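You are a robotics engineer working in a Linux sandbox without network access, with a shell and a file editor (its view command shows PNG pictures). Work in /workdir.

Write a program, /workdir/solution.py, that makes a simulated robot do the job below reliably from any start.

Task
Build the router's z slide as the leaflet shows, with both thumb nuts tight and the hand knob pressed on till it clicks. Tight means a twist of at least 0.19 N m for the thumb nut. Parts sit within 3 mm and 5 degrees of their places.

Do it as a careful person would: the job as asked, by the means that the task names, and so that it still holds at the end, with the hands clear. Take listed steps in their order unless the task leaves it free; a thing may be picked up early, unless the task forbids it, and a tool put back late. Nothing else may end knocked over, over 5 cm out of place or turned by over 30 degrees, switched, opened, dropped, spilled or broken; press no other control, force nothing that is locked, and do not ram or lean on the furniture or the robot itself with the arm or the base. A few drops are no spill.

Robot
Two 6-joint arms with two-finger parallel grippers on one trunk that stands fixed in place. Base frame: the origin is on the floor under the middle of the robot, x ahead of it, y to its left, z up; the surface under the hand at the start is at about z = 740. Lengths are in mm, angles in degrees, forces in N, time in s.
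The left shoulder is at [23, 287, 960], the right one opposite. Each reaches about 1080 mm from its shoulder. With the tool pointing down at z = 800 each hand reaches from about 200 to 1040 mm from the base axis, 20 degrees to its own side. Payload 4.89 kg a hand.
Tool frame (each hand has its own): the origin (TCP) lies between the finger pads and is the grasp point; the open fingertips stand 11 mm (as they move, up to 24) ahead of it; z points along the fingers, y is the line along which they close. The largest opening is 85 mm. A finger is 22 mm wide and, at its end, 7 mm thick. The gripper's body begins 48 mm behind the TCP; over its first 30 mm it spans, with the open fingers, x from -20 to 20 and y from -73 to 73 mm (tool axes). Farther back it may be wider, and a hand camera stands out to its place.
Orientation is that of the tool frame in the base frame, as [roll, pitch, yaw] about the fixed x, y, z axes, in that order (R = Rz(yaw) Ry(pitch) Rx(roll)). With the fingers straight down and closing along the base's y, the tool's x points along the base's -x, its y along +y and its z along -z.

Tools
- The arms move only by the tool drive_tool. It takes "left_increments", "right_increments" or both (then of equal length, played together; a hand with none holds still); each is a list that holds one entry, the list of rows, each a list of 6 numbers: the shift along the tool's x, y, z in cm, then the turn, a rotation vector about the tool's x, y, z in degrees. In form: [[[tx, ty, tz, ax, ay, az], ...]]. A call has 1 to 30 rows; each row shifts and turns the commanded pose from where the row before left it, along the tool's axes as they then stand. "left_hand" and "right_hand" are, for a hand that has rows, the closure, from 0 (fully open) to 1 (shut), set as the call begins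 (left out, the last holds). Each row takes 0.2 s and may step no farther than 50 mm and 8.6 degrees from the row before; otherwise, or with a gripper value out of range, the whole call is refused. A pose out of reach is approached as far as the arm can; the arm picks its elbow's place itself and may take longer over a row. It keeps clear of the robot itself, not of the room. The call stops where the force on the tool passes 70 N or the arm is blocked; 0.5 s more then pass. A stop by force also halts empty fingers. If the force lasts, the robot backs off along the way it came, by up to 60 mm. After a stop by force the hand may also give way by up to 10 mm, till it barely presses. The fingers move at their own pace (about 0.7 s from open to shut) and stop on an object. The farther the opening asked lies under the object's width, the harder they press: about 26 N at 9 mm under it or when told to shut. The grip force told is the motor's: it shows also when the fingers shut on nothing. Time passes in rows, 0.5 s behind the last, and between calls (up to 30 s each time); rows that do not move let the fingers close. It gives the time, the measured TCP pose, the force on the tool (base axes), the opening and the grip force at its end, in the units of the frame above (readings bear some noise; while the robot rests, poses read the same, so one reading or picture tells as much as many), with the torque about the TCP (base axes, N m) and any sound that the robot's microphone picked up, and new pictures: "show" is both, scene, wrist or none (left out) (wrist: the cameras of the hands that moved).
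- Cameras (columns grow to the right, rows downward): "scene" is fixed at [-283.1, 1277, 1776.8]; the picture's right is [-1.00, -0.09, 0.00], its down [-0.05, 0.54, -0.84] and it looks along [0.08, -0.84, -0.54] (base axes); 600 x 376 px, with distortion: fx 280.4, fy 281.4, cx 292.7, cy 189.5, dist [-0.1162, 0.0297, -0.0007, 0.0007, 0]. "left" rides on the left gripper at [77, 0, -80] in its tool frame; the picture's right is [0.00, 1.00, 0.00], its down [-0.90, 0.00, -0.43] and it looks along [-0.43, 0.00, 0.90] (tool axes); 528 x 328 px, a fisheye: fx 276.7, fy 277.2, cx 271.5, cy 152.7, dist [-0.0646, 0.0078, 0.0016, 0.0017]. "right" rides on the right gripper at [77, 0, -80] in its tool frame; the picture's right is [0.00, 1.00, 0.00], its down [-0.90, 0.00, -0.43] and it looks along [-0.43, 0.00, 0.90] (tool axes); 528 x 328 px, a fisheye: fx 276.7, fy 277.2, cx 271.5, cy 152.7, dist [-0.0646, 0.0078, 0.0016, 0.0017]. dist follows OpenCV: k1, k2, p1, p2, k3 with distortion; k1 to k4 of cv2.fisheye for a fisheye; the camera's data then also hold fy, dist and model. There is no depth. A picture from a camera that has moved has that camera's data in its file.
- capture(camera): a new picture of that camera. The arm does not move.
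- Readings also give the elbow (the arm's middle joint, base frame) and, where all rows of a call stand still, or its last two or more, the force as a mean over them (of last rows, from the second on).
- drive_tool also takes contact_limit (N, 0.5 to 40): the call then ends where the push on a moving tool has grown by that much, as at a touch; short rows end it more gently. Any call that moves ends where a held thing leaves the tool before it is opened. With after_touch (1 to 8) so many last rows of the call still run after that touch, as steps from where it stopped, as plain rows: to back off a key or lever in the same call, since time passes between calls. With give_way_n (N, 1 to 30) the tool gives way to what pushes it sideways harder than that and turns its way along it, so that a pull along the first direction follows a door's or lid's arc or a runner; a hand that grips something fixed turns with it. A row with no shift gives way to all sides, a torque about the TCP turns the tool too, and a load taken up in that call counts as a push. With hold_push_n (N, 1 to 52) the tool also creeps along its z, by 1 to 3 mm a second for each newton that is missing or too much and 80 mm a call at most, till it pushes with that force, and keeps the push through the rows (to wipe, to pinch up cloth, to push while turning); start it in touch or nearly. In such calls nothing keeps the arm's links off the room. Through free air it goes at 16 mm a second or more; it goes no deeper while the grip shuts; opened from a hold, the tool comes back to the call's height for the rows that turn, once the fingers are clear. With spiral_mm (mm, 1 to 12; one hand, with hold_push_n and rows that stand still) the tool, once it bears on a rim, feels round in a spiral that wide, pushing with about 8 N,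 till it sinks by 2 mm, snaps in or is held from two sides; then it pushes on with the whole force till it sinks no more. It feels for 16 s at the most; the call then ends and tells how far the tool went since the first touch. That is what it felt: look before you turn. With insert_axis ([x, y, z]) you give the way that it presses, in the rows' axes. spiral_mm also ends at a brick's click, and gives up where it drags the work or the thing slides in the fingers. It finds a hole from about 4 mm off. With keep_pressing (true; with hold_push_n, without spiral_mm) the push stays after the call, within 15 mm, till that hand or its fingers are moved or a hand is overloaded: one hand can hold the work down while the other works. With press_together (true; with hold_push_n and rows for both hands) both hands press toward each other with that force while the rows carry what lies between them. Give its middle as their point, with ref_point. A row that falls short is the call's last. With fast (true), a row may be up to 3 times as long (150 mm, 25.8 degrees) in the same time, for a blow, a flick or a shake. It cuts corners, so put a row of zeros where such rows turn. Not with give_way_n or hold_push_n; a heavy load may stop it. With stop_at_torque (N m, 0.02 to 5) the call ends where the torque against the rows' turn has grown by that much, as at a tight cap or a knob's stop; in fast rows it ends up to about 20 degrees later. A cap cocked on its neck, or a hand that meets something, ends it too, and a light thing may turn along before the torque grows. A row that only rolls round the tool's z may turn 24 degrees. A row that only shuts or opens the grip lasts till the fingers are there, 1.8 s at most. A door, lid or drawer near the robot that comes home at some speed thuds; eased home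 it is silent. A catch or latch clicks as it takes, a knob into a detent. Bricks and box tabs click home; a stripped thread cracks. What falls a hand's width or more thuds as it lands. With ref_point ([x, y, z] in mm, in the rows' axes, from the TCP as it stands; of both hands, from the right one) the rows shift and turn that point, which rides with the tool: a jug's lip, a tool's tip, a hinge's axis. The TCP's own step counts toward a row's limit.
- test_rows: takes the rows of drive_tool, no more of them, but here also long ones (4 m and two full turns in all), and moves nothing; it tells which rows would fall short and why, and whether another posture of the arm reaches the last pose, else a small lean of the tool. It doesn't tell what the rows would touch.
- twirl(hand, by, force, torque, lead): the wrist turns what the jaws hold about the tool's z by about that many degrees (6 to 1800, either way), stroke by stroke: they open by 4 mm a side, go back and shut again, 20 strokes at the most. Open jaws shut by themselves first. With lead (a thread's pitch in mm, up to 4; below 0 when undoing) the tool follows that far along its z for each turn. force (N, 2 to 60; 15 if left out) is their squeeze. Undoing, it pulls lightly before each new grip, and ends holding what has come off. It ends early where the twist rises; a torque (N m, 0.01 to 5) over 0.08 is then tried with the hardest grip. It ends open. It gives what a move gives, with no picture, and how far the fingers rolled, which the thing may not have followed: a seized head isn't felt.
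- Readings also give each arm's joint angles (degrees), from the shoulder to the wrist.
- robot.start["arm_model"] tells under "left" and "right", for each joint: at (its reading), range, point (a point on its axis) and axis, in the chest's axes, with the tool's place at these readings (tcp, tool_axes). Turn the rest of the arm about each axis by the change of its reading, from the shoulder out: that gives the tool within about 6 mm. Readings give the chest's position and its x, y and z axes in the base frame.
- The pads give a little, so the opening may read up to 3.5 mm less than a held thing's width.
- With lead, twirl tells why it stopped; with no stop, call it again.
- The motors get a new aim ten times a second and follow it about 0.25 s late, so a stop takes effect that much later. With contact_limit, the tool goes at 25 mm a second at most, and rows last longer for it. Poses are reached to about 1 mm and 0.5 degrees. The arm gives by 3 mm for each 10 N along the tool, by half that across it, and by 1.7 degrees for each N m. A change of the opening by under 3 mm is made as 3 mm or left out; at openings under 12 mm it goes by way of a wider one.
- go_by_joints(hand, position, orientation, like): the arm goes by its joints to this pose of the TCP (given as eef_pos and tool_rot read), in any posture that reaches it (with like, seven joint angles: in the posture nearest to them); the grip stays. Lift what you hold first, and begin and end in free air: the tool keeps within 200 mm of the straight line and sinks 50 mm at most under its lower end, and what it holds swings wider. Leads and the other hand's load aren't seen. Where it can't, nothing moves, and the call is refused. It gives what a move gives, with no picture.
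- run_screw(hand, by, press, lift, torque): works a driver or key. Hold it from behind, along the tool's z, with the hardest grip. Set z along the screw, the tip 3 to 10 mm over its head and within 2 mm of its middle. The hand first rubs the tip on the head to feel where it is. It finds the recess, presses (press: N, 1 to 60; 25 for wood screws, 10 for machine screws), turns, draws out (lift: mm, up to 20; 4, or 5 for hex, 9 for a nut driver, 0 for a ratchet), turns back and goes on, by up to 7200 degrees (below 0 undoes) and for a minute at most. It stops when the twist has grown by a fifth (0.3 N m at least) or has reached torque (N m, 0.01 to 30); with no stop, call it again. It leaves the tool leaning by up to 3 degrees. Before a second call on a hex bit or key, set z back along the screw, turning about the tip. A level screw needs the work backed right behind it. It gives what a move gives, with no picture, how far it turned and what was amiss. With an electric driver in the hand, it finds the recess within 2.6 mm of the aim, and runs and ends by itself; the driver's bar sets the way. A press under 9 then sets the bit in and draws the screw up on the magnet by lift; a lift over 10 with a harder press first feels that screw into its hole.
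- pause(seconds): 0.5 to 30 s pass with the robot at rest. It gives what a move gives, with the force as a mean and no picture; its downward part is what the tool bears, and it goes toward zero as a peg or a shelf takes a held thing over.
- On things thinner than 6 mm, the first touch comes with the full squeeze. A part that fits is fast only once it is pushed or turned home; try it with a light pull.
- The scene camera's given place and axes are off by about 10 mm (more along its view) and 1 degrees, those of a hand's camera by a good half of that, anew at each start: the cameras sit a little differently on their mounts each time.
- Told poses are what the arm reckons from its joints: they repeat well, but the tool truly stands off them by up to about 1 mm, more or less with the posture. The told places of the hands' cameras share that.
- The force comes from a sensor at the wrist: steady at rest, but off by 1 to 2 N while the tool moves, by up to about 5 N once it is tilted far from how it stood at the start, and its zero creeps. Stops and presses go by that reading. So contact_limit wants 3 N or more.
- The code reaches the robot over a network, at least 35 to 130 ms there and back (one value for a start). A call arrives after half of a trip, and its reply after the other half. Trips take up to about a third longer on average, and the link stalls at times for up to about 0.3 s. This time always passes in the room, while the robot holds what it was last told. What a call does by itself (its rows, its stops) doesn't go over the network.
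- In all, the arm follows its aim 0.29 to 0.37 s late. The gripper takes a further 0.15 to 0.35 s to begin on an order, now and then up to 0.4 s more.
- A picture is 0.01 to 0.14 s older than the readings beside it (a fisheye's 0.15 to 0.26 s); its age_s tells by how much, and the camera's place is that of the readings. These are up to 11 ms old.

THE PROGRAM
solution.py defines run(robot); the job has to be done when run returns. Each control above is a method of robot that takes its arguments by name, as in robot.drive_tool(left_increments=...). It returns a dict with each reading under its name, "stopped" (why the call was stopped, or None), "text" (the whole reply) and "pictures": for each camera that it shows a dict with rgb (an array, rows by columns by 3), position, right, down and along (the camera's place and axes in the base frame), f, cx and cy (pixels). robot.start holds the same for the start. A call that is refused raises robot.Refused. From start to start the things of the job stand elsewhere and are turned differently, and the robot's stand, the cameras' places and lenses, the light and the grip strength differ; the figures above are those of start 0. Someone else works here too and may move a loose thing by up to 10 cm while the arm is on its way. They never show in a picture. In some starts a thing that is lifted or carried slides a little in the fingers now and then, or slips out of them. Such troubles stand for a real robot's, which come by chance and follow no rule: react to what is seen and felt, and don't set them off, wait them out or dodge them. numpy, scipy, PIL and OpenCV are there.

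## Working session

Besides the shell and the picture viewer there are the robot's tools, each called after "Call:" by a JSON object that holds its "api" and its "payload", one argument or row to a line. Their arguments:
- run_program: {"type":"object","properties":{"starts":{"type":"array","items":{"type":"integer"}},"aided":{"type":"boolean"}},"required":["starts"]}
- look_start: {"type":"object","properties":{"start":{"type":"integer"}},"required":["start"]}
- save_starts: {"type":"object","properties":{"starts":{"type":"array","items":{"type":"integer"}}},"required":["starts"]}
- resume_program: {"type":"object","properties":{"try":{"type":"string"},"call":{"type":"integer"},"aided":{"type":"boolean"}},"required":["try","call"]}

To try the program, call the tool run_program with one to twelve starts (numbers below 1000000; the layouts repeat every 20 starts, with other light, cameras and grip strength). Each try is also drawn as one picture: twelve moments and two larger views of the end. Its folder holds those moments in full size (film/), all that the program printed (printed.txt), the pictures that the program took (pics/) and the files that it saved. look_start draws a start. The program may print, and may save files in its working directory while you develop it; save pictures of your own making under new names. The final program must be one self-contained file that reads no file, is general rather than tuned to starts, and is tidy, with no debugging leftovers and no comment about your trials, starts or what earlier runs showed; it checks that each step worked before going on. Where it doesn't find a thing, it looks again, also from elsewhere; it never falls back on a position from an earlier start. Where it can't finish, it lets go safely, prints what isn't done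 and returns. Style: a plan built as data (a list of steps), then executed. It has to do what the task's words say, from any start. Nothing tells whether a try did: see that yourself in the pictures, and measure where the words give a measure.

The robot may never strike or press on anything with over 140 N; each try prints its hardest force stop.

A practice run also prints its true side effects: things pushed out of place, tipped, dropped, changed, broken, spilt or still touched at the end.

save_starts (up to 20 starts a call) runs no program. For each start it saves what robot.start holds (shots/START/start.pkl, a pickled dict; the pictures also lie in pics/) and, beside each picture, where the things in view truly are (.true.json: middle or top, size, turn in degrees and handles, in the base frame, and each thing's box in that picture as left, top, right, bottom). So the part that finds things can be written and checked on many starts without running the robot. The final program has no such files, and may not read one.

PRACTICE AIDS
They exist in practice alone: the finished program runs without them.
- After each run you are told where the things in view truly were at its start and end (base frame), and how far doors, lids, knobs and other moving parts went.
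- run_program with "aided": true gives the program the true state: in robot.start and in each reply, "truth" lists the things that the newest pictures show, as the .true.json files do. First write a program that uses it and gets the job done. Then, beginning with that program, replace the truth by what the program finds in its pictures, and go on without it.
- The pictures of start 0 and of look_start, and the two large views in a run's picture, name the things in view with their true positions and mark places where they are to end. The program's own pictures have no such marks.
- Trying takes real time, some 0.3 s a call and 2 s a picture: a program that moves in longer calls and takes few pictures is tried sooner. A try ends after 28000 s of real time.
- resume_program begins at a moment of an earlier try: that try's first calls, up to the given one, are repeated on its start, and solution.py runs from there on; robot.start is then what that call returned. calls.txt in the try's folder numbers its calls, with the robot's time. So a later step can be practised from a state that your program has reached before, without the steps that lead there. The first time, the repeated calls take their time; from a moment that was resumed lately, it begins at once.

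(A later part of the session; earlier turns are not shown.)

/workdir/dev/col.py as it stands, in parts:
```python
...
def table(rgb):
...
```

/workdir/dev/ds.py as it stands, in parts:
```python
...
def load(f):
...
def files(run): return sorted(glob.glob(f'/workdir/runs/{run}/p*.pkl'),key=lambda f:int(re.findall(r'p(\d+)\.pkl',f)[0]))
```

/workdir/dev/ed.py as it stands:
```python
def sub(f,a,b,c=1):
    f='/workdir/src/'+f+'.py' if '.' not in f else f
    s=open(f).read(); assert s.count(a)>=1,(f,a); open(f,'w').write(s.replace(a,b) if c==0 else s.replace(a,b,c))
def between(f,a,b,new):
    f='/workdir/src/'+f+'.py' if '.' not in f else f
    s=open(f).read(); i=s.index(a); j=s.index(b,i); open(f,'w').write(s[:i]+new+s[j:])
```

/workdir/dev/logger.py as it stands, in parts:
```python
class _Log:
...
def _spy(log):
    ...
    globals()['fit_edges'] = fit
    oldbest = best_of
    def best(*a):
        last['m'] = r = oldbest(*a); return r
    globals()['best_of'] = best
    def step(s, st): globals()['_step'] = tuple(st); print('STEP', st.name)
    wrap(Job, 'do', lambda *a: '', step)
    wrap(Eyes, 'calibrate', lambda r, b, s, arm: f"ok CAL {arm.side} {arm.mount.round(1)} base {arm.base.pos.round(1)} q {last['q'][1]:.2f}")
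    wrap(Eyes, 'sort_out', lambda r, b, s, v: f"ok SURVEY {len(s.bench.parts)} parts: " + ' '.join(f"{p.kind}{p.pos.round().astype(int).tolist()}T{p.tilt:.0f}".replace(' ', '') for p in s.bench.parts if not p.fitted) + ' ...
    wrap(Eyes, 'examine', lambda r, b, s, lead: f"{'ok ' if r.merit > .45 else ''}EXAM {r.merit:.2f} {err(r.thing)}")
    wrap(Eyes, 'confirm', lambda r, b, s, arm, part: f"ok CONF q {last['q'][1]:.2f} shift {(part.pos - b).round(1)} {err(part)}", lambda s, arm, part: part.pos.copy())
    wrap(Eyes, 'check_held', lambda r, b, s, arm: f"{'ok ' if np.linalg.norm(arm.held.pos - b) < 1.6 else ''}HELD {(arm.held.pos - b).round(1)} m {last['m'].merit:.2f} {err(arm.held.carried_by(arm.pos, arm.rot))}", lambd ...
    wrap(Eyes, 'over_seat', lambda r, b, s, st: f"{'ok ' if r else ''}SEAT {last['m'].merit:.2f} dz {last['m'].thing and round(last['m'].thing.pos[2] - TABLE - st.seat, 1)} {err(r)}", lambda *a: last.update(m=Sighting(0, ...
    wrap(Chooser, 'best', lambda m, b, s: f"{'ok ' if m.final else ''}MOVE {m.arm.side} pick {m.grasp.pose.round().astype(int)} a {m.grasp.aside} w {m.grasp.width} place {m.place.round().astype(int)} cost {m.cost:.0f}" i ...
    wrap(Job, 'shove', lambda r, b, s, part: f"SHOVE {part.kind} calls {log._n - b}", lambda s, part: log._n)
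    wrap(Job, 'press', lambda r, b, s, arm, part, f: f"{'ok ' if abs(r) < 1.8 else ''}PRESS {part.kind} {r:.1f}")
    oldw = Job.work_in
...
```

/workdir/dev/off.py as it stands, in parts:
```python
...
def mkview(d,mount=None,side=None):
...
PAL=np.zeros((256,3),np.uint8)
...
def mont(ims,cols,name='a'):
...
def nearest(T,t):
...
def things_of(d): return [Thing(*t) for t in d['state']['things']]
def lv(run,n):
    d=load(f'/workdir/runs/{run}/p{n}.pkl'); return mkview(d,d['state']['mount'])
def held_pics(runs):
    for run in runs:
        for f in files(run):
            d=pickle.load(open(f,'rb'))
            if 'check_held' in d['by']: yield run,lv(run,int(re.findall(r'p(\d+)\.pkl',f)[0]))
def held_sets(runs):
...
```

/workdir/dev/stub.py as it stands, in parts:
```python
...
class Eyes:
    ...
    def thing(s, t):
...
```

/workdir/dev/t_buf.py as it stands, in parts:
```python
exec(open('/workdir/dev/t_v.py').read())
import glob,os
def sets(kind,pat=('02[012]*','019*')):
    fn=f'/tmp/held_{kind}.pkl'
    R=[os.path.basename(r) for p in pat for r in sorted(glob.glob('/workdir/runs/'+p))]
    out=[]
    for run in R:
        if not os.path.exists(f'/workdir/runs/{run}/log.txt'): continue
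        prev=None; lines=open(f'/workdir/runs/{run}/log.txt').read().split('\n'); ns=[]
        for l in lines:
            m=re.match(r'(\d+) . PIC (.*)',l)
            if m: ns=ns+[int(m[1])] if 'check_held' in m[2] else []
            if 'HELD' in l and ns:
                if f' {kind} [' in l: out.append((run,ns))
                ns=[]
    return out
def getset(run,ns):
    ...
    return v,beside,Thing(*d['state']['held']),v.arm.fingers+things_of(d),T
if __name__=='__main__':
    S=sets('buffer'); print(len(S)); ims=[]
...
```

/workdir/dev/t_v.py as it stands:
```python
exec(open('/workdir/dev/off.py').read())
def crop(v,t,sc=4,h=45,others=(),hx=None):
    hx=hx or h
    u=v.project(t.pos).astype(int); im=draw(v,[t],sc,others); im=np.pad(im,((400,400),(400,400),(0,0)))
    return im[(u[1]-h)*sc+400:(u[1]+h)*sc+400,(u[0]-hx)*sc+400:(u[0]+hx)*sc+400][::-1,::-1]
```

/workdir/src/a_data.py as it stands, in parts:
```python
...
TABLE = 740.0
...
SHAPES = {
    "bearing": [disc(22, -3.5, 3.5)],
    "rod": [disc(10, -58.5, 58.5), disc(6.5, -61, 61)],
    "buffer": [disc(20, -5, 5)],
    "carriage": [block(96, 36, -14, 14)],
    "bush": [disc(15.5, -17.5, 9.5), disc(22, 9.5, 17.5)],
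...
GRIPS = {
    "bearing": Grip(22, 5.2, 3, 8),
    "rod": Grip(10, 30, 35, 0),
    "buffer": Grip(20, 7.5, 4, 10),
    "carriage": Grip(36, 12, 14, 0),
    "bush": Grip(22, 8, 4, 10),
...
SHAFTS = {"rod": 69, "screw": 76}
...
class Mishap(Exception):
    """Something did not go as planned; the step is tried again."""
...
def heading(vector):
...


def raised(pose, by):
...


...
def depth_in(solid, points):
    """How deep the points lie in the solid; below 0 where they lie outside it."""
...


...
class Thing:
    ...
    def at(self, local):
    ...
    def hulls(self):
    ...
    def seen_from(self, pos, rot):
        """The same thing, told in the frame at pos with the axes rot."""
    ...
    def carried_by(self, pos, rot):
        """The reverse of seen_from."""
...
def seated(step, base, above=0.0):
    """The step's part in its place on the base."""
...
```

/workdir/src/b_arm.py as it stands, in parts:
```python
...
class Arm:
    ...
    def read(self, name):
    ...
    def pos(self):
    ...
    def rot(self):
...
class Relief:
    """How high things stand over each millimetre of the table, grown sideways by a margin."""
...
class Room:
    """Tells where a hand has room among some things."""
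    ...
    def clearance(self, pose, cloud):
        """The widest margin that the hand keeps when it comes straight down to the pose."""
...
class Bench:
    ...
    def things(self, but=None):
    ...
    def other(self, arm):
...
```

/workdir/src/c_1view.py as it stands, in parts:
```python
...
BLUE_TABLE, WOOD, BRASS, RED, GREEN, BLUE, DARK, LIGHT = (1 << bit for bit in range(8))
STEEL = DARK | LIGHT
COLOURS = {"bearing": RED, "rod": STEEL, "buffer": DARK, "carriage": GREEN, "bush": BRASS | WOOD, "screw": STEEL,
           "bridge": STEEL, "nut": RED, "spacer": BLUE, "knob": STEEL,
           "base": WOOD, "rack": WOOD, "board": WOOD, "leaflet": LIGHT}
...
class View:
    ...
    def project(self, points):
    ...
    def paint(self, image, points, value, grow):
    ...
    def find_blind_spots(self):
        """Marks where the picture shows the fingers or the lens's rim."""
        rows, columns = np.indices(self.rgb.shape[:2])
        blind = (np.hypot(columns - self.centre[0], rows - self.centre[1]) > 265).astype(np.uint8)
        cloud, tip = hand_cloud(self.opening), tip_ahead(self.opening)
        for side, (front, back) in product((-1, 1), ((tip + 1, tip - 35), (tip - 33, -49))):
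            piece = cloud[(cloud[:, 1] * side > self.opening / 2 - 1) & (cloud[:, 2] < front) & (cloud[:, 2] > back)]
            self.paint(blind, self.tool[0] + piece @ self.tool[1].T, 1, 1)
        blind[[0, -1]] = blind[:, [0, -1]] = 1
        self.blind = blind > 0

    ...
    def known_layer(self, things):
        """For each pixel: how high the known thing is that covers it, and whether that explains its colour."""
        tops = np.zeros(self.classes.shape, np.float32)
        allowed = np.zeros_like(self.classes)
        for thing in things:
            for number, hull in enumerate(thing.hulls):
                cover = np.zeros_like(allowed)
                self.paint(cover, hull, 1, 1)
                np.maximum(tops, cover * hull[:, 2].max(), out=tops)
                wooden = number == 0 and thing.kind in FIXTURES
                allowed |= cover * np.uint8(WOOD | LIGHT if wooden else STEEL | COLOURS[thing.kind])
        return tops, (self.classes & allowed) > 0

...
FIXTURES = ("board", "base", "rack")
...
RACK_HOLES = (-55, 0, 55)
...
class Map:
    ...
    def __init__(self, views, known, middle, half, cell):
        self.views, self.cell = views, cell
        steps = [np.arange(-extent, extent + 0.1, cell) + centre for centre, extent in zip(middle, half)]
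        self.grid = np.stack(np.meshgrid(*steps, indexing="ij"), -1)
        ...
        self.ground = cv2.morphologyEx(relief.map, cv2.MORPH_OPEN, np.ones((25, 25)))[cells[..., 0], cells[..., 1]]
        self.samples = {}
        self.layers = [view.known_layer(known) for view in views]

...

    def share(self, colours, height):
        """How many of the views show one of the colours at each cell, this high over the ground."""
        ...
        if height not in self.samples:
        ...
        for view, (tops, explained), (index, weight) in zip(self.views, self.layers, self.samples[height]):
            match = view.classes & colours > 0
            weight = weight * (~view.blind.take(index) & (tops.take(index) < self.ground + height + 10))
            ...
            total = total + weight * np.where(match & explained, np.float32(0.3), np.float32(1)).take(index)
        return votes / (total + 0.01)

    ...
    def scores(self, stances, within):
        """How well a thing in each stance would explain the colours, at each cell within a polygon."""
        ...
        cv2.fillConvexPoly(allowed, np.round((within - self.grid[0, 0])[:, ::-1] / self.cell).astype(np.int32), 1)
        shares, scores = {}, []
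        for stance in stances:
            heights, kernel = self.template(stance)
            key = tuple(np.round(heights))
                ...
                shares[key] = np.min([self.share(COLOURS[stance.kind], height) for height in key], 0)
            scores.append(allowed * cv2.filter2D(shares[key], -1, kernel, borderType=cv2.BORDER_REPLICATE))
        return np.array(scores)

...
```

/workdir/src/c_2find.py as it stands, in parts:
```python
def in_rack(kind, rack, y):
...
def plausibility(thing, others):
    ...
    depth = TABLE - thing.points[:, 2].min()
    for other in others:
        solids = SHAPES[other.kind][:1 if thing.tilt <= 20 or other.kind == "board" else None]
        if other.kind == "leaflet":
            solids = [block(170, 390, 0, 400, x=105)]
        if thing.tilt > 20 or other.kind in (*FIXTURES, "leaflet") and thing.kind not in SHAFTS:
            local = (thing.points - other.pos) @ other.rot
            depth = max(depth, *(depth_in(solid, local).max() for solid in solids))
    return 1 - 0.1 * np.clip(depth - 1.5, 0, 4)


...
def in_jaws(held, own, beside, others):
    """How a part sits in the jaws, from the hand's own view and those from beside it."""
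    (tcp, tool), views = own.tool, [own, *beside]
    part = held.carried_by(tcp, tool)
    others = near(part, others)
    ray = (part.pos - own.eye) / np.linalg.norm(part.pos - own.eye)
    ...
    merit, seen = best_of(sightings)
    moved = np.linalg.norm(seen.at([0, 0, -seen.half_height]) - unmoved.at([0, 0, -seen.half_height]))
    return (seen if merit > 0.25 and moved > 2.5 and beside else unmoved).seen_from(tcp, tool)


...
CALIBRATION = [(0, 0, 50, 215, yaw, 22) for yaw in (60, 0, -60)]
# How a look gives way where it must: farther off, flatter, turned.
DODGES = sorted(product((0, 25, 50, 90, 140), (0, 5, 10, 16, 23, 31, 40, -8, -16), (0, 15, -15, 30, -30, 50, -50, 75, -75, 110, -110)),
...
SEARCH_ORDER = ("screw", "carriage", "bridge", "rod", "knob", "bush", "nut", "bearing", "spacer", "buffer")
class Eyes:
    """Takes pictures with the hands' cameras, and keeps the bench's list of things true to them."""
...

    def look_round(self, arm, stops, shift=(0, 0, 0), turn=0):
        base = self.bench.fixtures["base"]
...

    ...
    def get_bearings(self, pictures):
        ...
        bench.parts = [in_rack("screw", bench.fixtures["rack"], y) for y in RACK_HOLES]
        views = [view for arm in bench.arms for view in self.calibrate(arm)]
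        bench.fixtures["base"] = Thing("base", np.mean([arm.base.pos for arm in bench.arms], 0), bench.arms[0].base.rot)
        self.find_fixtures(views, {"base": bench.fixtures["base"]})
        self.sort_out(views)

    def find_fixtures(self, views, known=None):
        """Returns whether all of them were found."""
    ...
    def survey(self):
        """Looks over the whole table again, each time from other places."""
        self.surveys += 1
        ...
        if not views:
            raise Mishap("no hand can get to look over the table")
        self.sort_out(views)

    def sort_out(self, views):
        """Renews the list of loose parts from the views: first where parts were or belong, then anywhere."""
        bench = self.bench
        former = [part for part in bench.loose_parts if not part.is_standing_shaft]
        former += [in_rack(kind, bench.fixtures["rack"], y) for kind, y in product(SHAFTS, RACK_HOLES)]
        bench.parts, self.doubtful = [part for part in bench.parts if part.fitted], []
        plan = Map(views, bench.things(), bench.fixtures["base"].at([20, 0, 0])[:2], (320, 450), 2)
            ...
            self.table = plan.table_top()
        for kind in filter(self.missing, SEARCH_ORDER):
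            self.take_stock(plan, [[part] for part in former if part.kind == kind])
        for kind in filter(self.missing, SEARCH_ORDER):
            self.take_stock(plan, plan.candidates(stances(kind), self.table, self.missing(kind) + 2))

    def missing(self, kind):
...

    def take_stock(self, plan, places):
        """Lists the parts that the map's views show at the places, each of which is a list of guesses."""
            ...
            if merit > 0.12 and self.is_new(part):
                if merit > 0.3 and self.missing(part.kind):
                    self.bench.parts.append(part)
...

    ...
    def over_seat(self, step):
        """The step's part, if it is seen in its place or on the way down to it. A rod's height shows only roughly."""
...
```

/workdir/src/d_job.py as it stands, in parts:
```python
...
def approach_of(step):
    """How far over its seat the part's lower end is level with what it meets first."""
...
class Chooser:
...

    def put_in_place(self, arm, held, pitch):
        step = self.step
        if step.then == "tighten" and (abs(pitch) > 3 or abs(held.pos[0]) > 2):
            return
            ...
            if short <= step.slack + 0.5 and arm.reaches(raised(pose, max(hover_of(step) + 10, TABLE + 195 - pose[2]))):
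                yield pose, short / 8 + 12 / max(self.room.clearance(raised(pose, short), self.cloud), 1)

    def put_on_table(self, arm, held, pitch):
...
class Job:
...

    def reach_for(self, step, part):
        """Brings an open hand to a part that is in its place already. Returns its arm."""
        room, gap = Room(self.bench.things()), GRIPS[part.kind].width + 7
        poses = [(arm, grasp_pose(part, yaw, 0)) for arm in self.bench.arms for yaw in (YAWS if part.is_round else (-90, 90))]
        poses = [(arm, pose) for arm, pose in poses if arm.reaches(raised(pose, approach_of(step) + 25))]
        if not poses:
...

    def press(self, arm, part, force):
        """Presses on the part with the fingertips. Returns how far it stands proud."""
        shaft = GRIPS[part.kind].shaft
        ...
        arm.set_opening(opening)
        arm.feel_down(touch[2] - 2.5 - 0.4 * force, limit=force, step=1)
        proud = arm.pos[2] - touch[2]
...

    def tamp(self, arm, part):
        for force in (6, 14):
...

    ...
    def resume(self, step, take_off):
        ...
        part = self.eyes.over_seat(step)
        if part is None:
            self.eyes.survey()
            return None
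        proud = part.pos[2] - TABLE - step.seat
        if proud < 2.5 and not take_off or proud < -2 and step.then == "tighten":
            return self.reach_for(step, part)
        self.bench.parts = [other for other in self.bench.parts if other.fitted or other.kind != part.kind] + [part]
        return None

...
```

View /workdir/v/a.png

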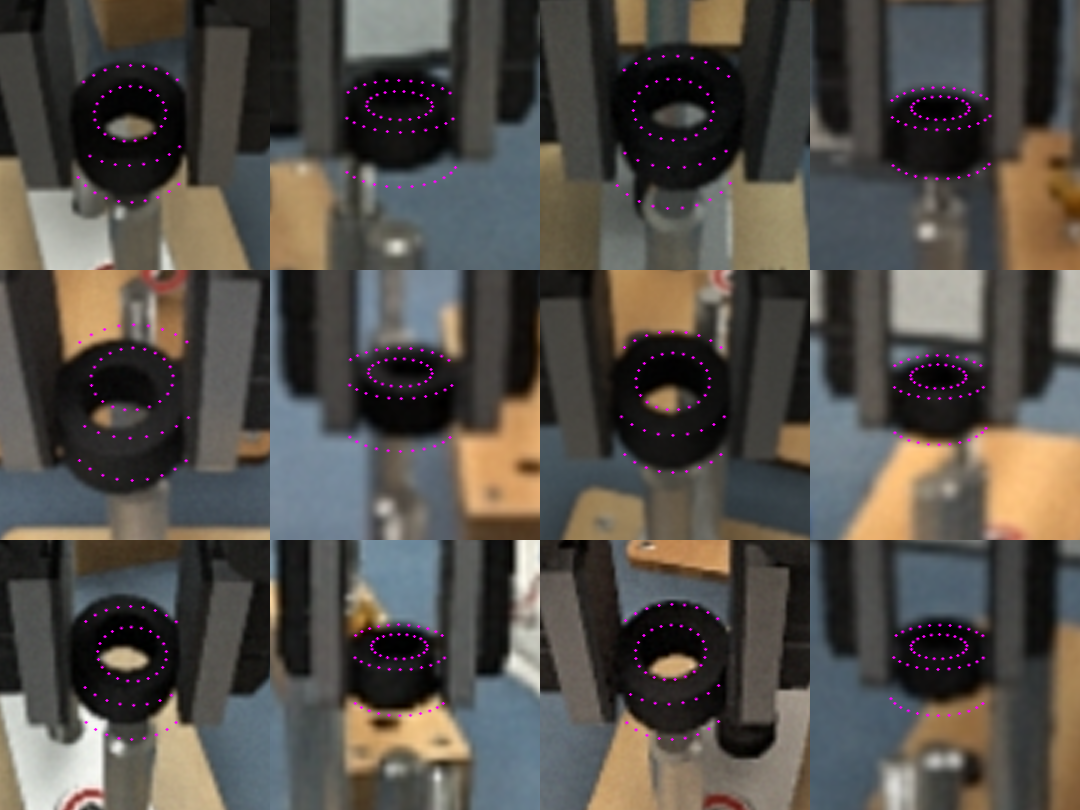

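```bash
cd /workdir/dev; cat > t_held2.py <<'E'
exec(open('/workdir/dev/t_buf.py').read().split("if __name__")[0])
ob=best_of; last={}
def best_of(s):
    last['m']=r=ob(s); return r
def stats(kind,show=1.6):
    rows=[]
    for run,ns in sets(kind):
        v,b,h,o,T=getset(run,ns); tool=v.tool[1]; t=h.carried_by(*v.tool)
        if not b: continue
        bp=v.d['state']['arms'][v.d['side']]['base']; off=bp-np.r_[np.round((bp[0]-45)/50)*50+45,np.round(bp[1]/50)*50,bp[2]]
        x,_=nearest(T,t)
        if x is None or np.linalg.norm(x['centre']-t.pos)>30: continue
        true=np.array(x['centre'])+off
        r=in_jaws(h,v,b,o).carried_by(*v.tool); m=last['m']
        r1=(t.pos-v.eye); r2=t.pos-b[0].eye; ang=np.degrees(np.arccos(r1@r2/np.linalg.norm(r1)/np.linalg.norm(r2)))
        E=[((q.pos-true)@tool)[[0,2]] for q in (t,m.thing,r)]
        rows.append(np.r_[ang,m.merit,np.concatenate(E)])
        if abs(E[2][0])>show: print(run[2:].replace('_start','/'),ns[-1],kind,f'ang {ang:.0f} m {m.merit:.2f} prior {E[0].round(1)} free {E[1].round(1)} out {E[2].round(1)} T{r.tilt:.0f}/{x["tilt"]}')
    R=np.array(rows)
    for name,k in (('same',R[:,0]<55),('opp',R[:,0]>=55)):
        if k.any(): print(f'{kind:8s}',name,k.sum(),f'm {R[k,1].mean():.2f}','mean',R[k,2:].mean(0).round(1),'sd',R[k,2:].std(0).round(1),flush=True)
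if __name__=='__main__':
    for kind in sys.argv[1:]: stats(kind)
E
export OMP_NUM_THREADS=1; (python3 t_held2.py buffer bush spacer knob screw > /tmp/o1.txt &  python3 t_held2.py bearing nut rod carriage bridge > /tmp/o2.txt; wait); cat /tmp/o1.txt /tmp/o2.txt
```

```text
1/1 281 buffer ang 26 m 0.41 prior [0.7 0.4] free [-2.1  2.1] out [-2.1  2.1] T2/1
1/5 199 buffer ang 26 m 0.38 prior [-0.2 -0. ] free [ 2.1 -1.5] out [ 2.1 -1.5] T3/1
2/29 164 buffer ang 102 m 0.47 prior [ 2.6 -0.3] free [0.2 0. ] out [ 2.2 -0.6] T0/1
2/33 190 buffer ang 27 m 0.31 prior [0.1 0.2] free [ 2.9 -2.6] out [ 2.9 -2.6] T2/1
2/33 535 buffer ang 68 m 0.37 prior [-0.7  1.4] free [-2.2  4.1] out [-2.2  4.1] T5/6
2/34 168 buffer ang 27 m 0.34 prior [1.7 0.9] free [-2.9  3. ] out [-2.9  3. ] T0/1
2/35 336 buffer ang 27 m 0.33 prior [0.1 1. ] free [ 3.9 -4. ] out [ 3.9 -4. ] T4/1
buffer   same 22 m 0.37 mean [ 0.1  0.5  0.4 -0.2  0.3  0.1] sd [0.8 0.5 1.6 1.7 1.5 1.5]
buffer   opp 29 m 0.37 mean [ 0.   0.3 -0.1 -0.2 -0.2  0.1] sd [1.2 0.8 0.7 1.1 0.8 1. ]
0/3 299 bush ang 101 m 0.58 prior [ 2.6 -0.7] free [ 0.5 -0.4] out [ 1.7 -1.4] T0/0
1/11 265 bush ang 29 m 0.62 prior [-0.  -0.4] free [ 2.1 -1.7] out [ 2.1 -1.7] T2/0
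1/5 537 bush ang 98 m 0.57 prior [2.2 0.1] free [-0.1  0.5] out [ 1.7 -0.2] T1/1
2/27 265 bush ang 98 m 0.58 prior [-2.1  0.2] free [-1.1  0.4] out [-1.8  0.3] T0/0
bush     same 25 m 0.61 mean [ 0.2 -0.2 -0.1  0.1  0.3 -0.1] sd [0.9 0.4 0.8 0.8 0.7 0.6]
bush     opp 18 m 0.57 mean [ 0.4 -0.4 -0.3  0.2  0.1 -0.2] sd [1.6 0.5 0.6 0.6 1.  0.5]
2/38 563 spacer ang 27 m 0.42 prior [-0.1  0. ] free [ 2. -2.] out [ 2. -2.] T1/1
spacer   same 18 m 0.40 mean [-0.2  0.2 -0.3 -0.3 -0.2 -0.1] sd [0.6 0.3 1.1 1.2 0.7 0.6]
knob     same 16 m 0.57 mean [ 0.  -0.1 -0.2  0.  -0.2 -0.2] sd [0.6 0.3 0.7 0.8 0.6 0.3]
knob     opp 2 m 0.47 mean [-0.5  0.4 -0.5 -0.2 -0.4  0.5] sd [0.7 0.  0.3 0.1 0.6 0.1]
screw    same 3 m 0.46 mean [ 0.1 -0.   0.1  0.4  0.2  0.1] sd [0.2 0.3 0.  0.1 0.  0.3]
screw    opp 18 m 0.46 mean [ 0.  -0.8 -0.2  0.7 -0.   0.3] sd [1.1 3.9 0.4 0.5 0.4 0.5]
bearing  same 24 m 0.50 mean [-0.  -0.3 -0.3 -0.3 -0.2 -0.5] sd [0.4 0.3 0.8 0.9 0.4 0.4]
bearing  opp 20 m 0.52 mean [-0.3 -0.1 -0.2 -0.3 -0.3 -0.2] sd [0.5 0.6 0.7 0.6 0.4 0.4]
1/8 551 nut ang 29 m 0.65 prior [0.3 0.1] free [-2.7  2.2] out [-2.7  2.2] T1/0
2/34 496 nut ang 32 m 0.74 prior [0.2 0.4] free [-2.   1.9] out [-2.   1.9] T0/1
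nut      same 34 m 0.62 mean [-0.1  0.3 -0.8  0.5 -0.4  0.3] sd [0.5 1.1 0.7 1.2 0.7 1.2]
nut      opp 4 m 0.60 mean [-0.3  0.3 -0.5 -0.1 -0.6  0.1] sd [0.2 0.2 0.3 0.2 0.2 0.3]
0/10 242 rod ang 39 m 0.55 prior [ 0.3 -6.8] free [-3.6 -0.9] out [-3.6 -0.9] T3/0
0/10 626 rod ang 39 m 0.53 prior [-0.1 -7.1] free [-3.2 -2. ] out [-3.2 -2. ] T4/0
2/25 149 rod ang 56 m 0.55 prior [-2.1  0.3] free [-0.  -0.2] out [-1.8  0.4] T0/0
2/26 99 rod ang 83 m 0.45 prior [1.6 0.5] free [ 0.5 -0.7] out [1.7 0.5] T0/0
2/27 135 rod ang 74 m 0.53 prior [-2.3  0.2] free [-0.2 -0.5] out [-2.6 -0. ] T0/0
2/33 153 rod ang 79 m 0.50 prior [-2.   1.2] free [-0.6  0.8] out [-2.   1.2] T0/0
2/38 102 rod ang 79 m 0.58 prior [-2.6  0.1] free [-0.4  0.9] out [-1.7  0.7] T0/0
2/38 137 rod ang 79 m 0.57 prior [-2.5  0.1] free [-0.9  1.1] out [-1.8  0.5] T0/0
2/39 100 rod ang 81 m 0.57 prior [-3.1 -0.4] free [-0.6 -0.1] out [-2.5  0. ] T0/0
rod      same 3 m 0.53 mean [ 0.1 -4.7 -2.5 -1.2 -2.3 -1.1] sd [0.2 3.1 1.3 0.6 1.5 0.6]
rod      opp 47 m 0.54 mean [ 0.1  0.1 -0.2  0.3 -0.  -0. ] sd [1.5 1.  0.4 0.9 1.1 1. ]
0/3 228 carriage ang 58 m 0.53 prior [2.1 0.3] free [1. 1.] out [1.9 0.1] T0/0
carriage same 2 m 0.50 mean [ 0.3 -0.   0.4  0.1  0.1 -0.1] sd [0.2 0.4 0.3 0.3 0.2 0.3]
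carriage opp 20 m 0.58 mean [ 0.4 -0.3 -0.3  0.9  0.2  0.3] sd [0.8 1.2 0.6 0.4 0.7 0.6]
1/0 427 bridge ang 60 m 0.65 prior [-2.1  0.1] free [-1.2  0.1] out [-2.   0.2] T0/0
bridge   opp 20 m 0.68 mean [ 0.1 -0.1 -0.3  0.4 -0.1 -0. ] sd [1.1 0.8 0.5 0.7 0.8 0.6]
```

```bash
cd /workdir; PYTHONPATH=dev python3 - <<'E'
from ed import *
sub('c_2find','''    moved = np.linalg.norm(seen.at([0, 0, -seen.half_height]) - unmoved.at([0, 0, -seen.half_height]))
    return (seen if merit > 0.25 and moved > 2.5 and beside else unmoved).seen_from(tcp, tool)''',
'''    moved = np.linalg.norm(seen.at([0, 0, -seen.half_height]) - unmoved.at([0, 0, -seen.half_height]))
    is_clear = any(moved > 6 or ray @ (part.pos - view.eye) < 0.6 * np.linalg.norm(part.pos - view.eye) for view in beside)
    return (seen if merit > 0.25 and is_clear else unmoved).seen_from(tcp, tool)''')
sub('c_2find','''    """How a part sits in the jaws, from the hand's own view and those from beside it."""''',
'''    """How a part sits in the jaws, from the hand's own view and those from beside it.

    Views from much the same side tell only a large slide along their line of sight.
    """''')
sub('d_job','''    def put_in_place(self, arm, held, pitch):
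''','''    def put_in_place(self, arm, held, pitch):
        """A short part is seen best in the jaws where the two hands' cameras can face each other."""
''')
sub('d_job','''                yield pose, short / 8 + 12 / max(self.room.clearance(raised(pose, short), self.cloud), 1)
''','''                yield pose, (short / 8 + 12 / max(self.room.clearance(raised(pose, short), self.cloud), 1)
                             + 4 * (yaw * arm.sign > -65 and not held.is_long))
''')
E
cd dev; cat t_surv.py 2>/dev/null | head -40; ls
```

```text
L.sh
ba.py
col.py
ds.py
e1.py
e2.py
e3.py
e4.py
e5.py
ed.py
edge0.py
g1.py
g2.py
g3.py
g4.py
kin.py
kin2.py
leafv.py
lib0.py
lib1.py
logger.py
m1r.npy
mounts.pkl
off.py
pk.py
s_hand.py
s_off.py
stub.py
t1.py
t_buf.py
t_cal.py
t_close.py
t_ex.py
t_fix.py
t_fx2.py
t_hand.py
t_held.py
t_held2.py
t_map.py
t_parts.py
t_v.py
vis0.py
```

```bash
cd /workdir/dev; cat > t_surv.py <<'E'
# replays surveys of runs
exec(open('/workdir/dev/t_v.py').read())
import os,resource
def surveys(run):
    pics=[]
    for line in open(f'/workdir/runs/{run}/log.txt'):
        m=re.match(r'(\d+) . PIC (.*)',line)
        if m: pics=pics+[int(m[1])] if 'look_round' in m[2] else []
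        if 'SURVEY' in line and pics: yield pics; pics=[]
def resurvey(run,pics,after=None):
    d=load(f'/workdir/runs/{run}/p{pics[-1]}.pkl'); first='calibrate' in d['by']
    nxt=[f for f in files(run) if int(re.findall(r'p(\d+)\.pkl',f)[0])>pics[-1]]
    D=[load(f'/workdir/runs/{run}/p{n}.pkl') for n in pics]
    M={}
    if first:
        for f in nxt[:60]:
            e=load(f); M.setdefault(e['side'],e['state']['mount'])
            if len(M)==2: break
    V=[mkview(e,M.get(e['side'],e['state']['mount'])) for e in D]
    T=things_of(load(nxt[0]) if first else d)
    class B(Bench):
        def __init__(s): s.fixtures={t.kind:t for t in T if t.kind in (*FIXTURES,'leaflet')}; s.parts=[] if first else [t for t in T if t.kind not in s.fixtures]
    e=Eyes(B()); e.sort_out(V)
    TR={(t['name'],tuple(t['centre'])):t for v in V for t in v.d['truth'] or []}
    return e,V,list(TR.values())
def report(e,TR):
    s=''
    for p in e.bench.loose_parts:
        x,er=nearest(TR,p)
        if np.linalg.norm(er)>6 or x and min(abs(p.tilt-x['tilt']),abs(180-p.tilt-x['tilt']))>30: s+=f" {p.kind}{p.pos.round().astype(int).tolist()}T{p.tilt:.0f}/{x and x['tilt']} e{np.linalg.norm(er):.0f}"
    return f"{len(e.bench.parts)} parts; wrong:{s}; doubt "+' '.join(f"{p.kind}{p.pos.round().astype(int).tolist()}".replace(' ','') for p in e.doubtful if e.missing(p.kind))
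if __name__=='__main__':
    for run in sys.argv[1:]:
        S=list(surveys(run)); k=os.environ.get('N')
        for pics in ([S[int(i)] for i in k.split()] if k else S):
            t0=time.time(); e,V,TR=resurvey(run,pics)
            print(run,pics[-1],report(e,TR),f'{time.time()-t0:.0f}s',resource.getrusage(0).ru_maxrss//1000,'MB',flush=True)
E
export OMP_NUM_THREADS=1; N="0 1" python3 t_surv.py 022_start33;  cat > /tmp/a.py <<'E'
exec(open('/workdir/dev/t_surv.py').read().split("if __name__")[0])
run='022_start33'; S=list(surveys(run)); print(len(S))
V=[lv(run,n) for n in S[2]]; t=Thing('buffer',np.array([742,-20,780.]),np.eye(3)); ims=[]
for v in V:
    u=v.project(t.pos).astype(int)
    for im in (v.rgb.astype(np.uint8)[...,::-1],PAL[v.classes]):
        im=np.pad(im,((100,100),(100,100),(0,0)))[u[1]+60:u[1]+140,u[0]+60:u[0]+140]
        ims.append(cv2.resize(im,None,fx=3,fy=3,interpolation=cv2.INTER_NEAREST))
mont(ims,4)
E
python3 /tmp/a.py
```

```text
022_start33 43 15 parts; wrong:; doubt  11s 399 MB
022_start33 238 14 parts; wrong:; doubt buffer[1033,207,750] buffer[1052,205,750] buffer[1019,208,750] 2s 399 MB
24
```

View /workdir/v/a.png

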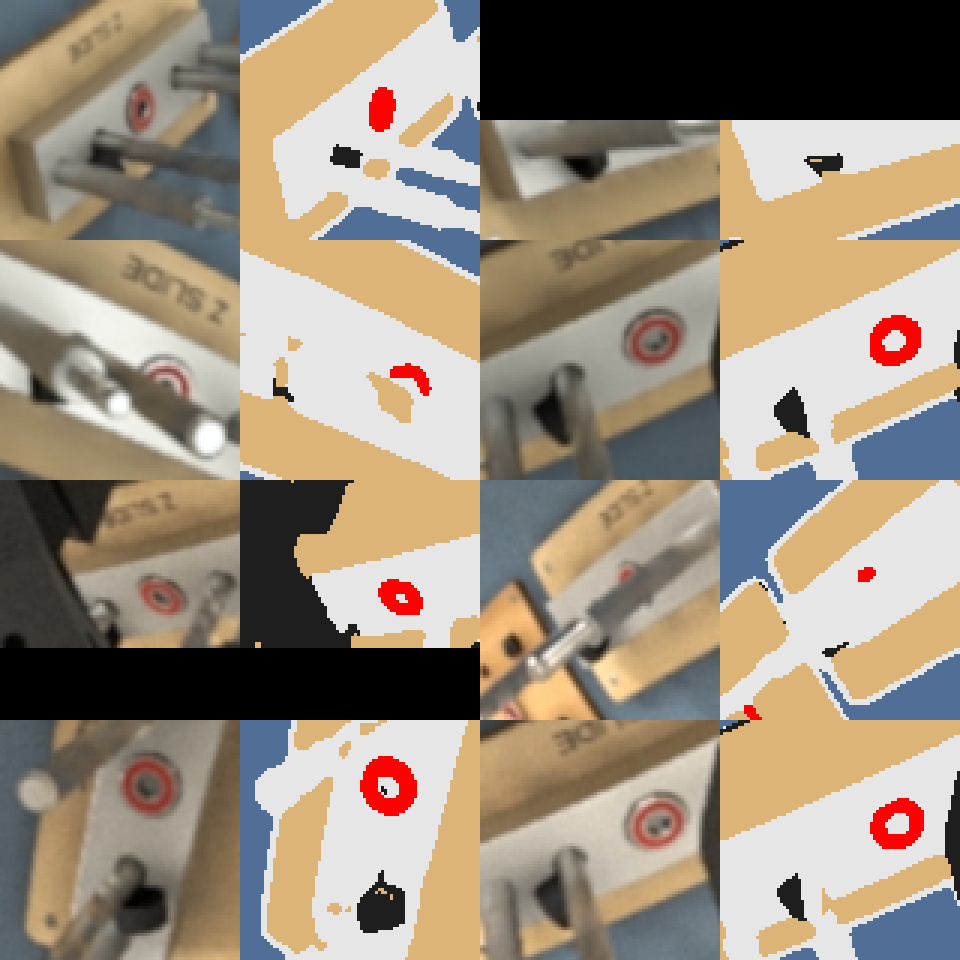

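```bash
cd /workdir; PYTHONPATH=dev python3 - <<'E'
from ed import *
between('c_2find','''    for other in others:
        solids = SHAPES[other.kind][:1''','''    return 1 - 0.1 * np.clip(depth''','''    for other in others:
        if other.kind != "leaflet" and (thing.tilt > 20 or other.kind in FIXTURES and thing.kind not in SHAFTS):
            solids = SHAPES[other.kind][:1 if thing.tilt <= 20 or other.kind == "board" else None]
            local = (thing.points - other.pos) @ other.rot
            depth = max(depth, *(depth_in(solid, local).max() for solid in solids))
''')
sub('c_1view','''                wooden = number == 0 and thing.kind in FIXTURES
                allowed |= cover * np.uint8(WOOD | LIGHT if wooden else STEEL | COLOURS[thing.kind])''',
'''                light = number == 0 and thing.kind in FIXTURES or thing.kind == "base" or thing.is_standing_shaft
                allowed |= cover * np.uint8(WOOD | LIGHT if light else STEEL | COLOURS[thing.kind])''')
sub('c_1view','''        self.samples = {}
''','''        leaflet = Relief([thing for thing in known if thing.kind == "leaflet"], 0).map[cells[..., 0], cells[..., 1]]
        self.open = ndimage.binary_dilation(leaflet <= TABLE, iterations=8 // cell)
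        self.weights = [np.float32(250 / np.linalg.norm(np.dstack([self.grid, self.ground]) - view.eye, axis=2)) ** 3
                        for view in views]
        self.pixels_at = lru_cache(maxsize=5)(self.find_pixels)
''')
between('c_1view','''    def share(self, colours, height):''','''            match = view.classes & colours''','''    def find_pixels(self, height):
        points = np.dstack([self.grid, self.ground + height])
        return [np.ravel_multi_index(view.index(points), view.blind.shape).astype(np.int32) for view in self.views]

    def share(self, colours, height):
        """How many of the views show one of the colours at each cell, this high over the ground."""
        height = 2 * self.cell * round(height / 2 / self.cell)
        votes = total = 0
        for view, (tops, explained), index, weight in zip(self.views, self.layers, self.pixels_at(height), self.weights):
''')
sub('c_1view','''        shares, scores = {}, []
        for stance in stances:
''','''        shares, scores = {}, np.zeros((len(stances), *allowed.shape), np.float32)
        for stance, layer in zip(stances, scores):
''')
sub('c_1view','''            scores.append(allowed * cv2.filter2D(shares[key], -1, kernel, borderType=cv2.BORDER_REPLICATE))
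        return np.array(scores)''','''            layer += (allowed & self.open) * cv2.filter2D(shares[key], -1, kernel, borderType=cv2.BORDER_REPLICATE)
        return scores''')
sub('c_2find','''        """Looks over the whole table again, each time from other places."""''','''        """Looks over the whole table again, each time from other places; and round the base, if a part is missed."""''')
sub('c_2find','''            raise Mishap("no hand can get to look over the table")
        self.sort_out(views)
''','''            raise Mishap("no hand can get to look over the table")
        self.sort_out(views)
        if any(map(self.missing, SEARCH_ORDER)):
            self.sort_out([view for arm in arms[::-1] for view in self.look_round(arm, ROUND_BASE, turn=turn / 2)] + views)
''')
sub('c_2find','''# How a look gives way''','''ROUND_BASE = [(0, 30, 30, 230, -100, 25), (-20, 30, 30, 230, -20, 35), (30, 20, 30, 250, 0, -12)]
# How a look gives way''')
sub('d_job','''    def press(self, arm, part, force):
        """Presses on the part with the fingertips. Returns how far it stands proud."""''','''    def press(self, arm, part, force, way=2.5):
        """Presses on the part with the fingertips, which go on by the way at most. Returns how far it stands proud."""''')
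sub('d_job','touch[2] - 2.5 - 0.4 * force','touch[2] - way - 0.4 * force')
sub('d_job','''        if part is None:
            self.eyes.survey()
            return None
''','''        if part is None:
            self.eyes.survey()
            if self.eyes.missing(step.part) and step.part not in SHAFTS:
                self.stroke_down(step)
                part = self.eyes.over_seat(step)
        if part is None:
            return None
''')
sub('d_job','''    def tamp(self, arm, part):''','''    def stroke_down(self, step):
        """Runs the fingertips down over the step's place, for a part that may hang there askew."""
        part = seated(step, self.bench.fixtures["base"], approach_of(step) + 6)
        self.press(self.reach_for(step, part, 20), part, 6, way=min(approach_of(step), 24) + 4)

    def tamp(self, arm, part):''')
sub('d_job','''    def reach_for(self, step, part):
        """Brings an open hand to a part that is in its place already. Returns its arm."""
        room, gap = Room(self.bench.things()), GRIPS[part.kind].width + 7
''','''    def reach_for(self, step, part, play=7):
        """Brings an open hand to a part that is in or over its place already. Returns its arm."""
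        room, gap = Room(self.bench.things()), GRIPS[part.kind].width + play
        over = approach_of(step) + 25 - (part.pos[2] - TABLE - step.seat)
''')
sub('d_job','raised(pose, approach_of(step) + 25)','raised(pose, over)',0)
E
cd dev; export OMP_NUM_THREADS=1; N="0 1 2" python3 t_surv.py 022_start33; grep -n "SHAFTS\[kind\]\|is_standing_shaft" ../src/*.py | wc -l
```

```text
022_start33 43 15 parts; wrong:; doubt  13s 303 MB
022_start33 238 14 parts; wrong:; doubt buffer[1033,207,750] buffer[1052,205,750] buffer[1019,208,750] 2s 309 MB
022_start33 307 15 parts; wrong: buffer[1044, 354, 750]T90/90 e492 buffer[1063, 357, 750]T90/90 e506; doubt  2s 373 MB
10
```

```bash
cd /workdir/dev; cat > /tmp/a.py <<'E'
exec(open('/workdir/dev/t_surv.py').read().split("if __name__")[0])
run='022_start33'; S=list(surveys(run))
e,V,TR=resurvey(run,S[2]); L=e.bench.fixtures['leaflet']; print(L.pos,heading(L.rot[:,0]),e.table.round().tolist())
ims=[]
for v in V:
    im=v.rgb.astype(np.uint8)[...,::-1].copy()
    for p in [[1044,354,750],[1033,207,750]]: cv2.circle(im,tuple(v.project(np.array(p,float)).astype(int)),8,(255,0,255),1)
    for p in L.hulls[0]: cv2.circle(im,tuple(v.project(p).astype(int)),1,(0,255,0),-1)
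    for p in e.table: cv2.circle(im,tuple(v.project(np.r_[p,740.]).astype(int)),3,(0,255,255),-1)
    ims.append(im)
mont([ims[i] for i in (1,2,5,6)],2)
E
python3 /tmp/a.py
```

```text
[937.2   -3.64 740.  ] -9.0 [[1085.0, 386.0], [999.0, 450.0], [509.0, 450.0], [503.0, 418.0], [503.0, -370.0], [505.0, -382.0], [525.0, -384.0], [1019.0, -384.0], [1085.0, -382.0]]
```

View /workdir/v/a.png

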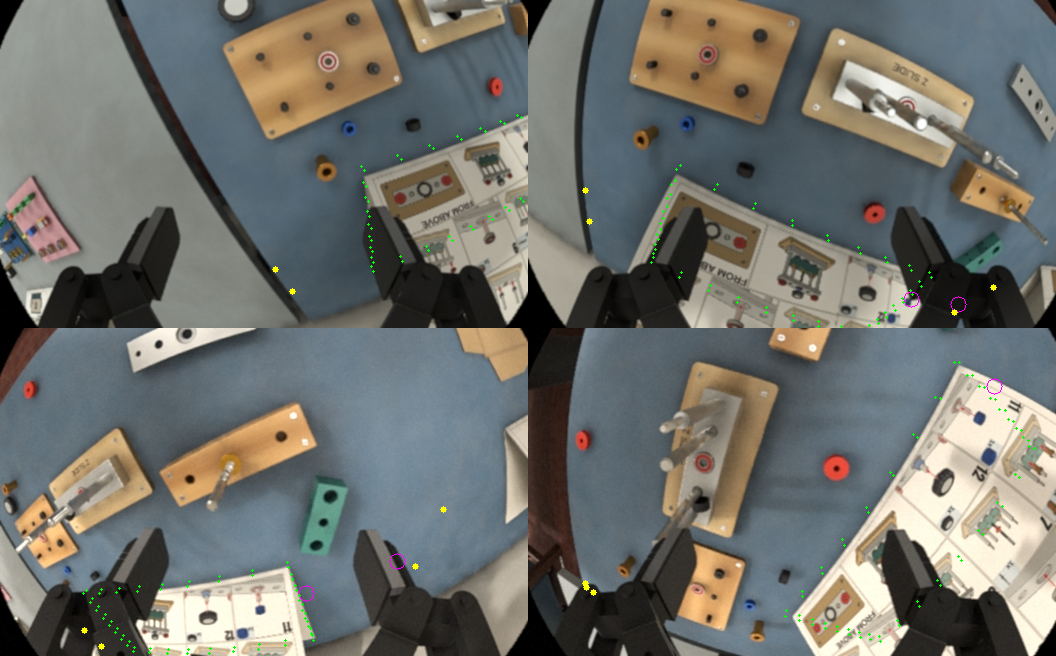

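```bash
cd /workdir/dev; cat > /tmp/a.py <<'E'
exec(open('/workdir/dev/t_surv.py').read().split("if __name__")[0])
ims=[]
for run,k in (('022_start33',5),('022_start33',1),('022_start25',1),('022_start37',6)):
    v=lv(run,list(surveys(run))[-1][k]); im=v.rgb.astype(np.uint8)[...,::-1].copy(); b=v.blind.astype(np.uint8)
    im[cv2.dilate(b,np.ones((3,3)))>b]=(0,255,0); ims.append(im[170:])
mont(ims,2)
E
python3 /tmp/a.py
```

```text
(no output)
```

View /workdir/v/a.png

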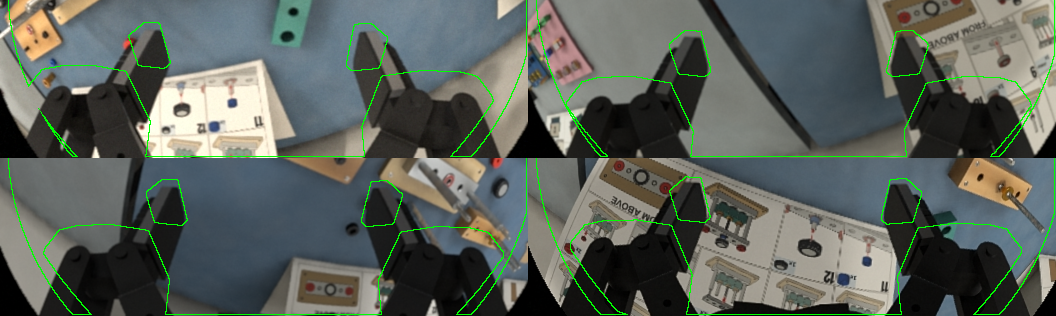

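```bash
cd /workdir; PYTHONPATH=dev python3 - <<'E'
from ed import *
between('c_1view','''        for side, (front, back) in product((-1, 1), ((tip + 1''','''        blind[[0, -1]]''','''        for side, (front, back) in product((-1, 1), ((tip + 1, tip - 36), (tip - 33, -49))):
            piece = cloud[(cloud[:, 1] * side > self.opening / 2 - 1) & (cloud[:, 2] < front) & (cloud[:, 2] > back)]
            self.paint(blind, self.tool[0] + piece @ self.tool[1].T, 1, 1)
        self.paint(blind, self.tool[0] + cloud[cloud[:, 2] == -48] @ self.tool[1].T, 1, 3)
''')
sub('c_1view','votes / (total + 0.01)','votes / (total + 0.04)')
sub('c_2find','self.missing(kind) + 2))','self.missing(kind) + 3))')
E
cd dev; python3 /tmp/a.py;  export OMP_NUM_THREADS=1; (N="0 1 2 3" python3 t_surv.py 022_start33 > /tmp/o1.txt &  python3 t_held2.py buffer bearing spacer rod > /tmp/o2.txt; wait); cat /tmp/o1.txt /tmp/o2.txt
```

```text
022_start33 43 15 parts; wrong:; doubt  13s 303 MB
022_start33 238 14 parts; wrong:; doubt  2s 310 MB
022_start33 307 15 parts; wrong: buffer[754, -40, 778]T1/90 e7; doubt  2s 374 MB
022_start33 396 13 parts; wrong:; doubt screw[795,216,816] buffer[754,-41,779] 2s 415 MB
2/33 535 buffer ang 68 m 0.37 prior [-0.7  1.4] free [-2.2  4.1] out [-2.2  4.1] T5/6
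2/34 168 buffer ang 27 m 0.33 prior [1.7 0.9] free [-2.8  2.9] out [2.  1.1] T0/1
2/35 336 buffer ang 27 m 0.33 prior [0.1 1. ] free [ 4.  -4.2] out [ 4.  -4.2] T3/1
buffer   same 22 m 0.37 mean [ 0.1  0.5  0.4 -0.2  0.3  0.3] sd [0.8 0.5 1.6 1.7 1.1 1.1]
buffer   opp 29 m 0.37 mean [ 0.   0.3 -0.  -0.2 -0.1 -0.1] sd [1.2 0.8 0.8 1.2 0.7 1.2]
bearing  same 24 m 0.50 mean [-0.  -0.3 -0.3 -0.3 -0.2 -0.5] sd [0.4 0.3 0.8 0.9 0.4 0.4]
bearing  opp 20 m 0.52 mean [-0.3 -0.1 -0.2 -0.3 -0.2 -0.3] sd [0.5 0.6 0.7 0.6 0.7 0.6]
spacer   same 18 m 0.40 mean [-0.2  0.2 -0.3 -0.3 -0.4  0. ] sd [0.6 0.3 1.1 1.2 0.4 0.4]
0/10 242 rod ang 39 m 0.57 prior [ 0.3 -6.8] free [-3.5 -0.9] out [-3.5 -0.9] T3/0
0/10 626 rod ang 39 m 0.54 prior [-0.1 -7.1] free [-3.  -1.9] out [-3.  -1.9] T4/0
rod      same 3 m 0.54 mean [ 0.1 -4.7 -2.4 -1.4 -2.4 -1.4] sd [0.2 3.1 1.3 0.4 1.3 0.4]
rod      opp 47 m 0.56 mean [ 0.1  0.1 -0.1  0.5 -0.1  0.5] sd [1.5 1.  0.4 1.  0.4 1. ]
```

View /workdir/v/a.png

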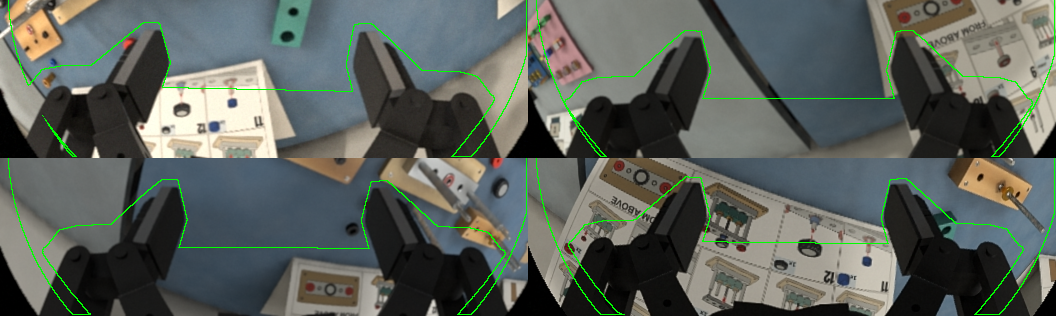

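```bash
cd /workdir; PYTHONPATH=dev python3 - <<'E'
from ed import *
sub('c_1view','''        self.paint(blind, self.tool[0] + cloud[cloud[:, 2] == -48] @ self.tool[1].T, 1, 3)
        blind[[0, -1]] = blind[:, [0, -1]] = 1''','''        blind[0] = blind[-14:] = blind[:, [0, -1]] = 1''')
between('c_2find','''        former = [part for part in bench.loose_parts if not''','''        bench.parts, self.doubtful = [part''','''        former = bench.loose_parts
        homes = [in_rack(kind, bench.fixtures["rack"], y) for kind, y in product(SHAFTS, RACK_HOLES)]
''')
sub('c_2find','''        for kind in filter(self.missing, SEARCH_ORDER):
            self.take_stock(plan, [[part] for part in former if part.kind == kind])
''','''        for leads, least in ((former, 0.18), (homes, 0.3)):
            for kind in filter(self.missing, SEARCH_ORDER):
                self.take_stock(plan, [[part] for part in leads if part.kind == kind], least)
''')
sub('c_2find','self.missing(kind) + 3))','self.missing(kind) + 3), 0.3)')
sub('c_2find','def take_stock(self, plan, places):','def take_stock(self, plan, places, least):')
sub('c_2find','if merit > 0.3 and self.missing(part.kind):','if merit > least and self.missing(part.kind):')
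sub('c_2find','''        self.find_fixtures(views, {"base": bench.fixtures["base"]})
''','''        self.find_fixtures(views, {"base": bench.fixtures["base"]})
        bench.parts = []
''')
E
cd dev; export OMP_NUM_THREADS=1; ls -d ../runs/02[12]* | xargs -n1 basename | grep -v "start32\|022_start33\|021_start5" > /tmp/rl; (python3 t_surv.py $(head -8 /tmp/rl) > /tmp/o1.txt &  python3 t_surv.py $(tail -n +9 /tmp/rl) > /tmp/o2.txt; wait); cat /tmp/o1.txt /tmp/o2.txt | grep -v "15 parts; wrong:; doubt  [0-9]"; cat /tmp/o1.txt /tmp/o2.txt | wc -l; cat /tmp/o1.txt | tail -1; cat s_off.py
```

```text
33
022_start27 43 15 parts; wrong:; doubt  13s 861 MB


def _main(job):
    old = Job.work_in; rng = np.random.default_rng(int(job.robot.start['left_eef_pos'][0] * 10))
    def work(arm, lowest, enough):
        d = about_z(rng.uniform(0, 360)) @ [2.5, 0, 0]; print('  ok OFFSET', d)
        arm.move(arm.pose + np.r_[d, 0, 0])
        return old(arm, lowest, enough)
    Job.work_in = staticmethod(work)
    Job.run(job)
```

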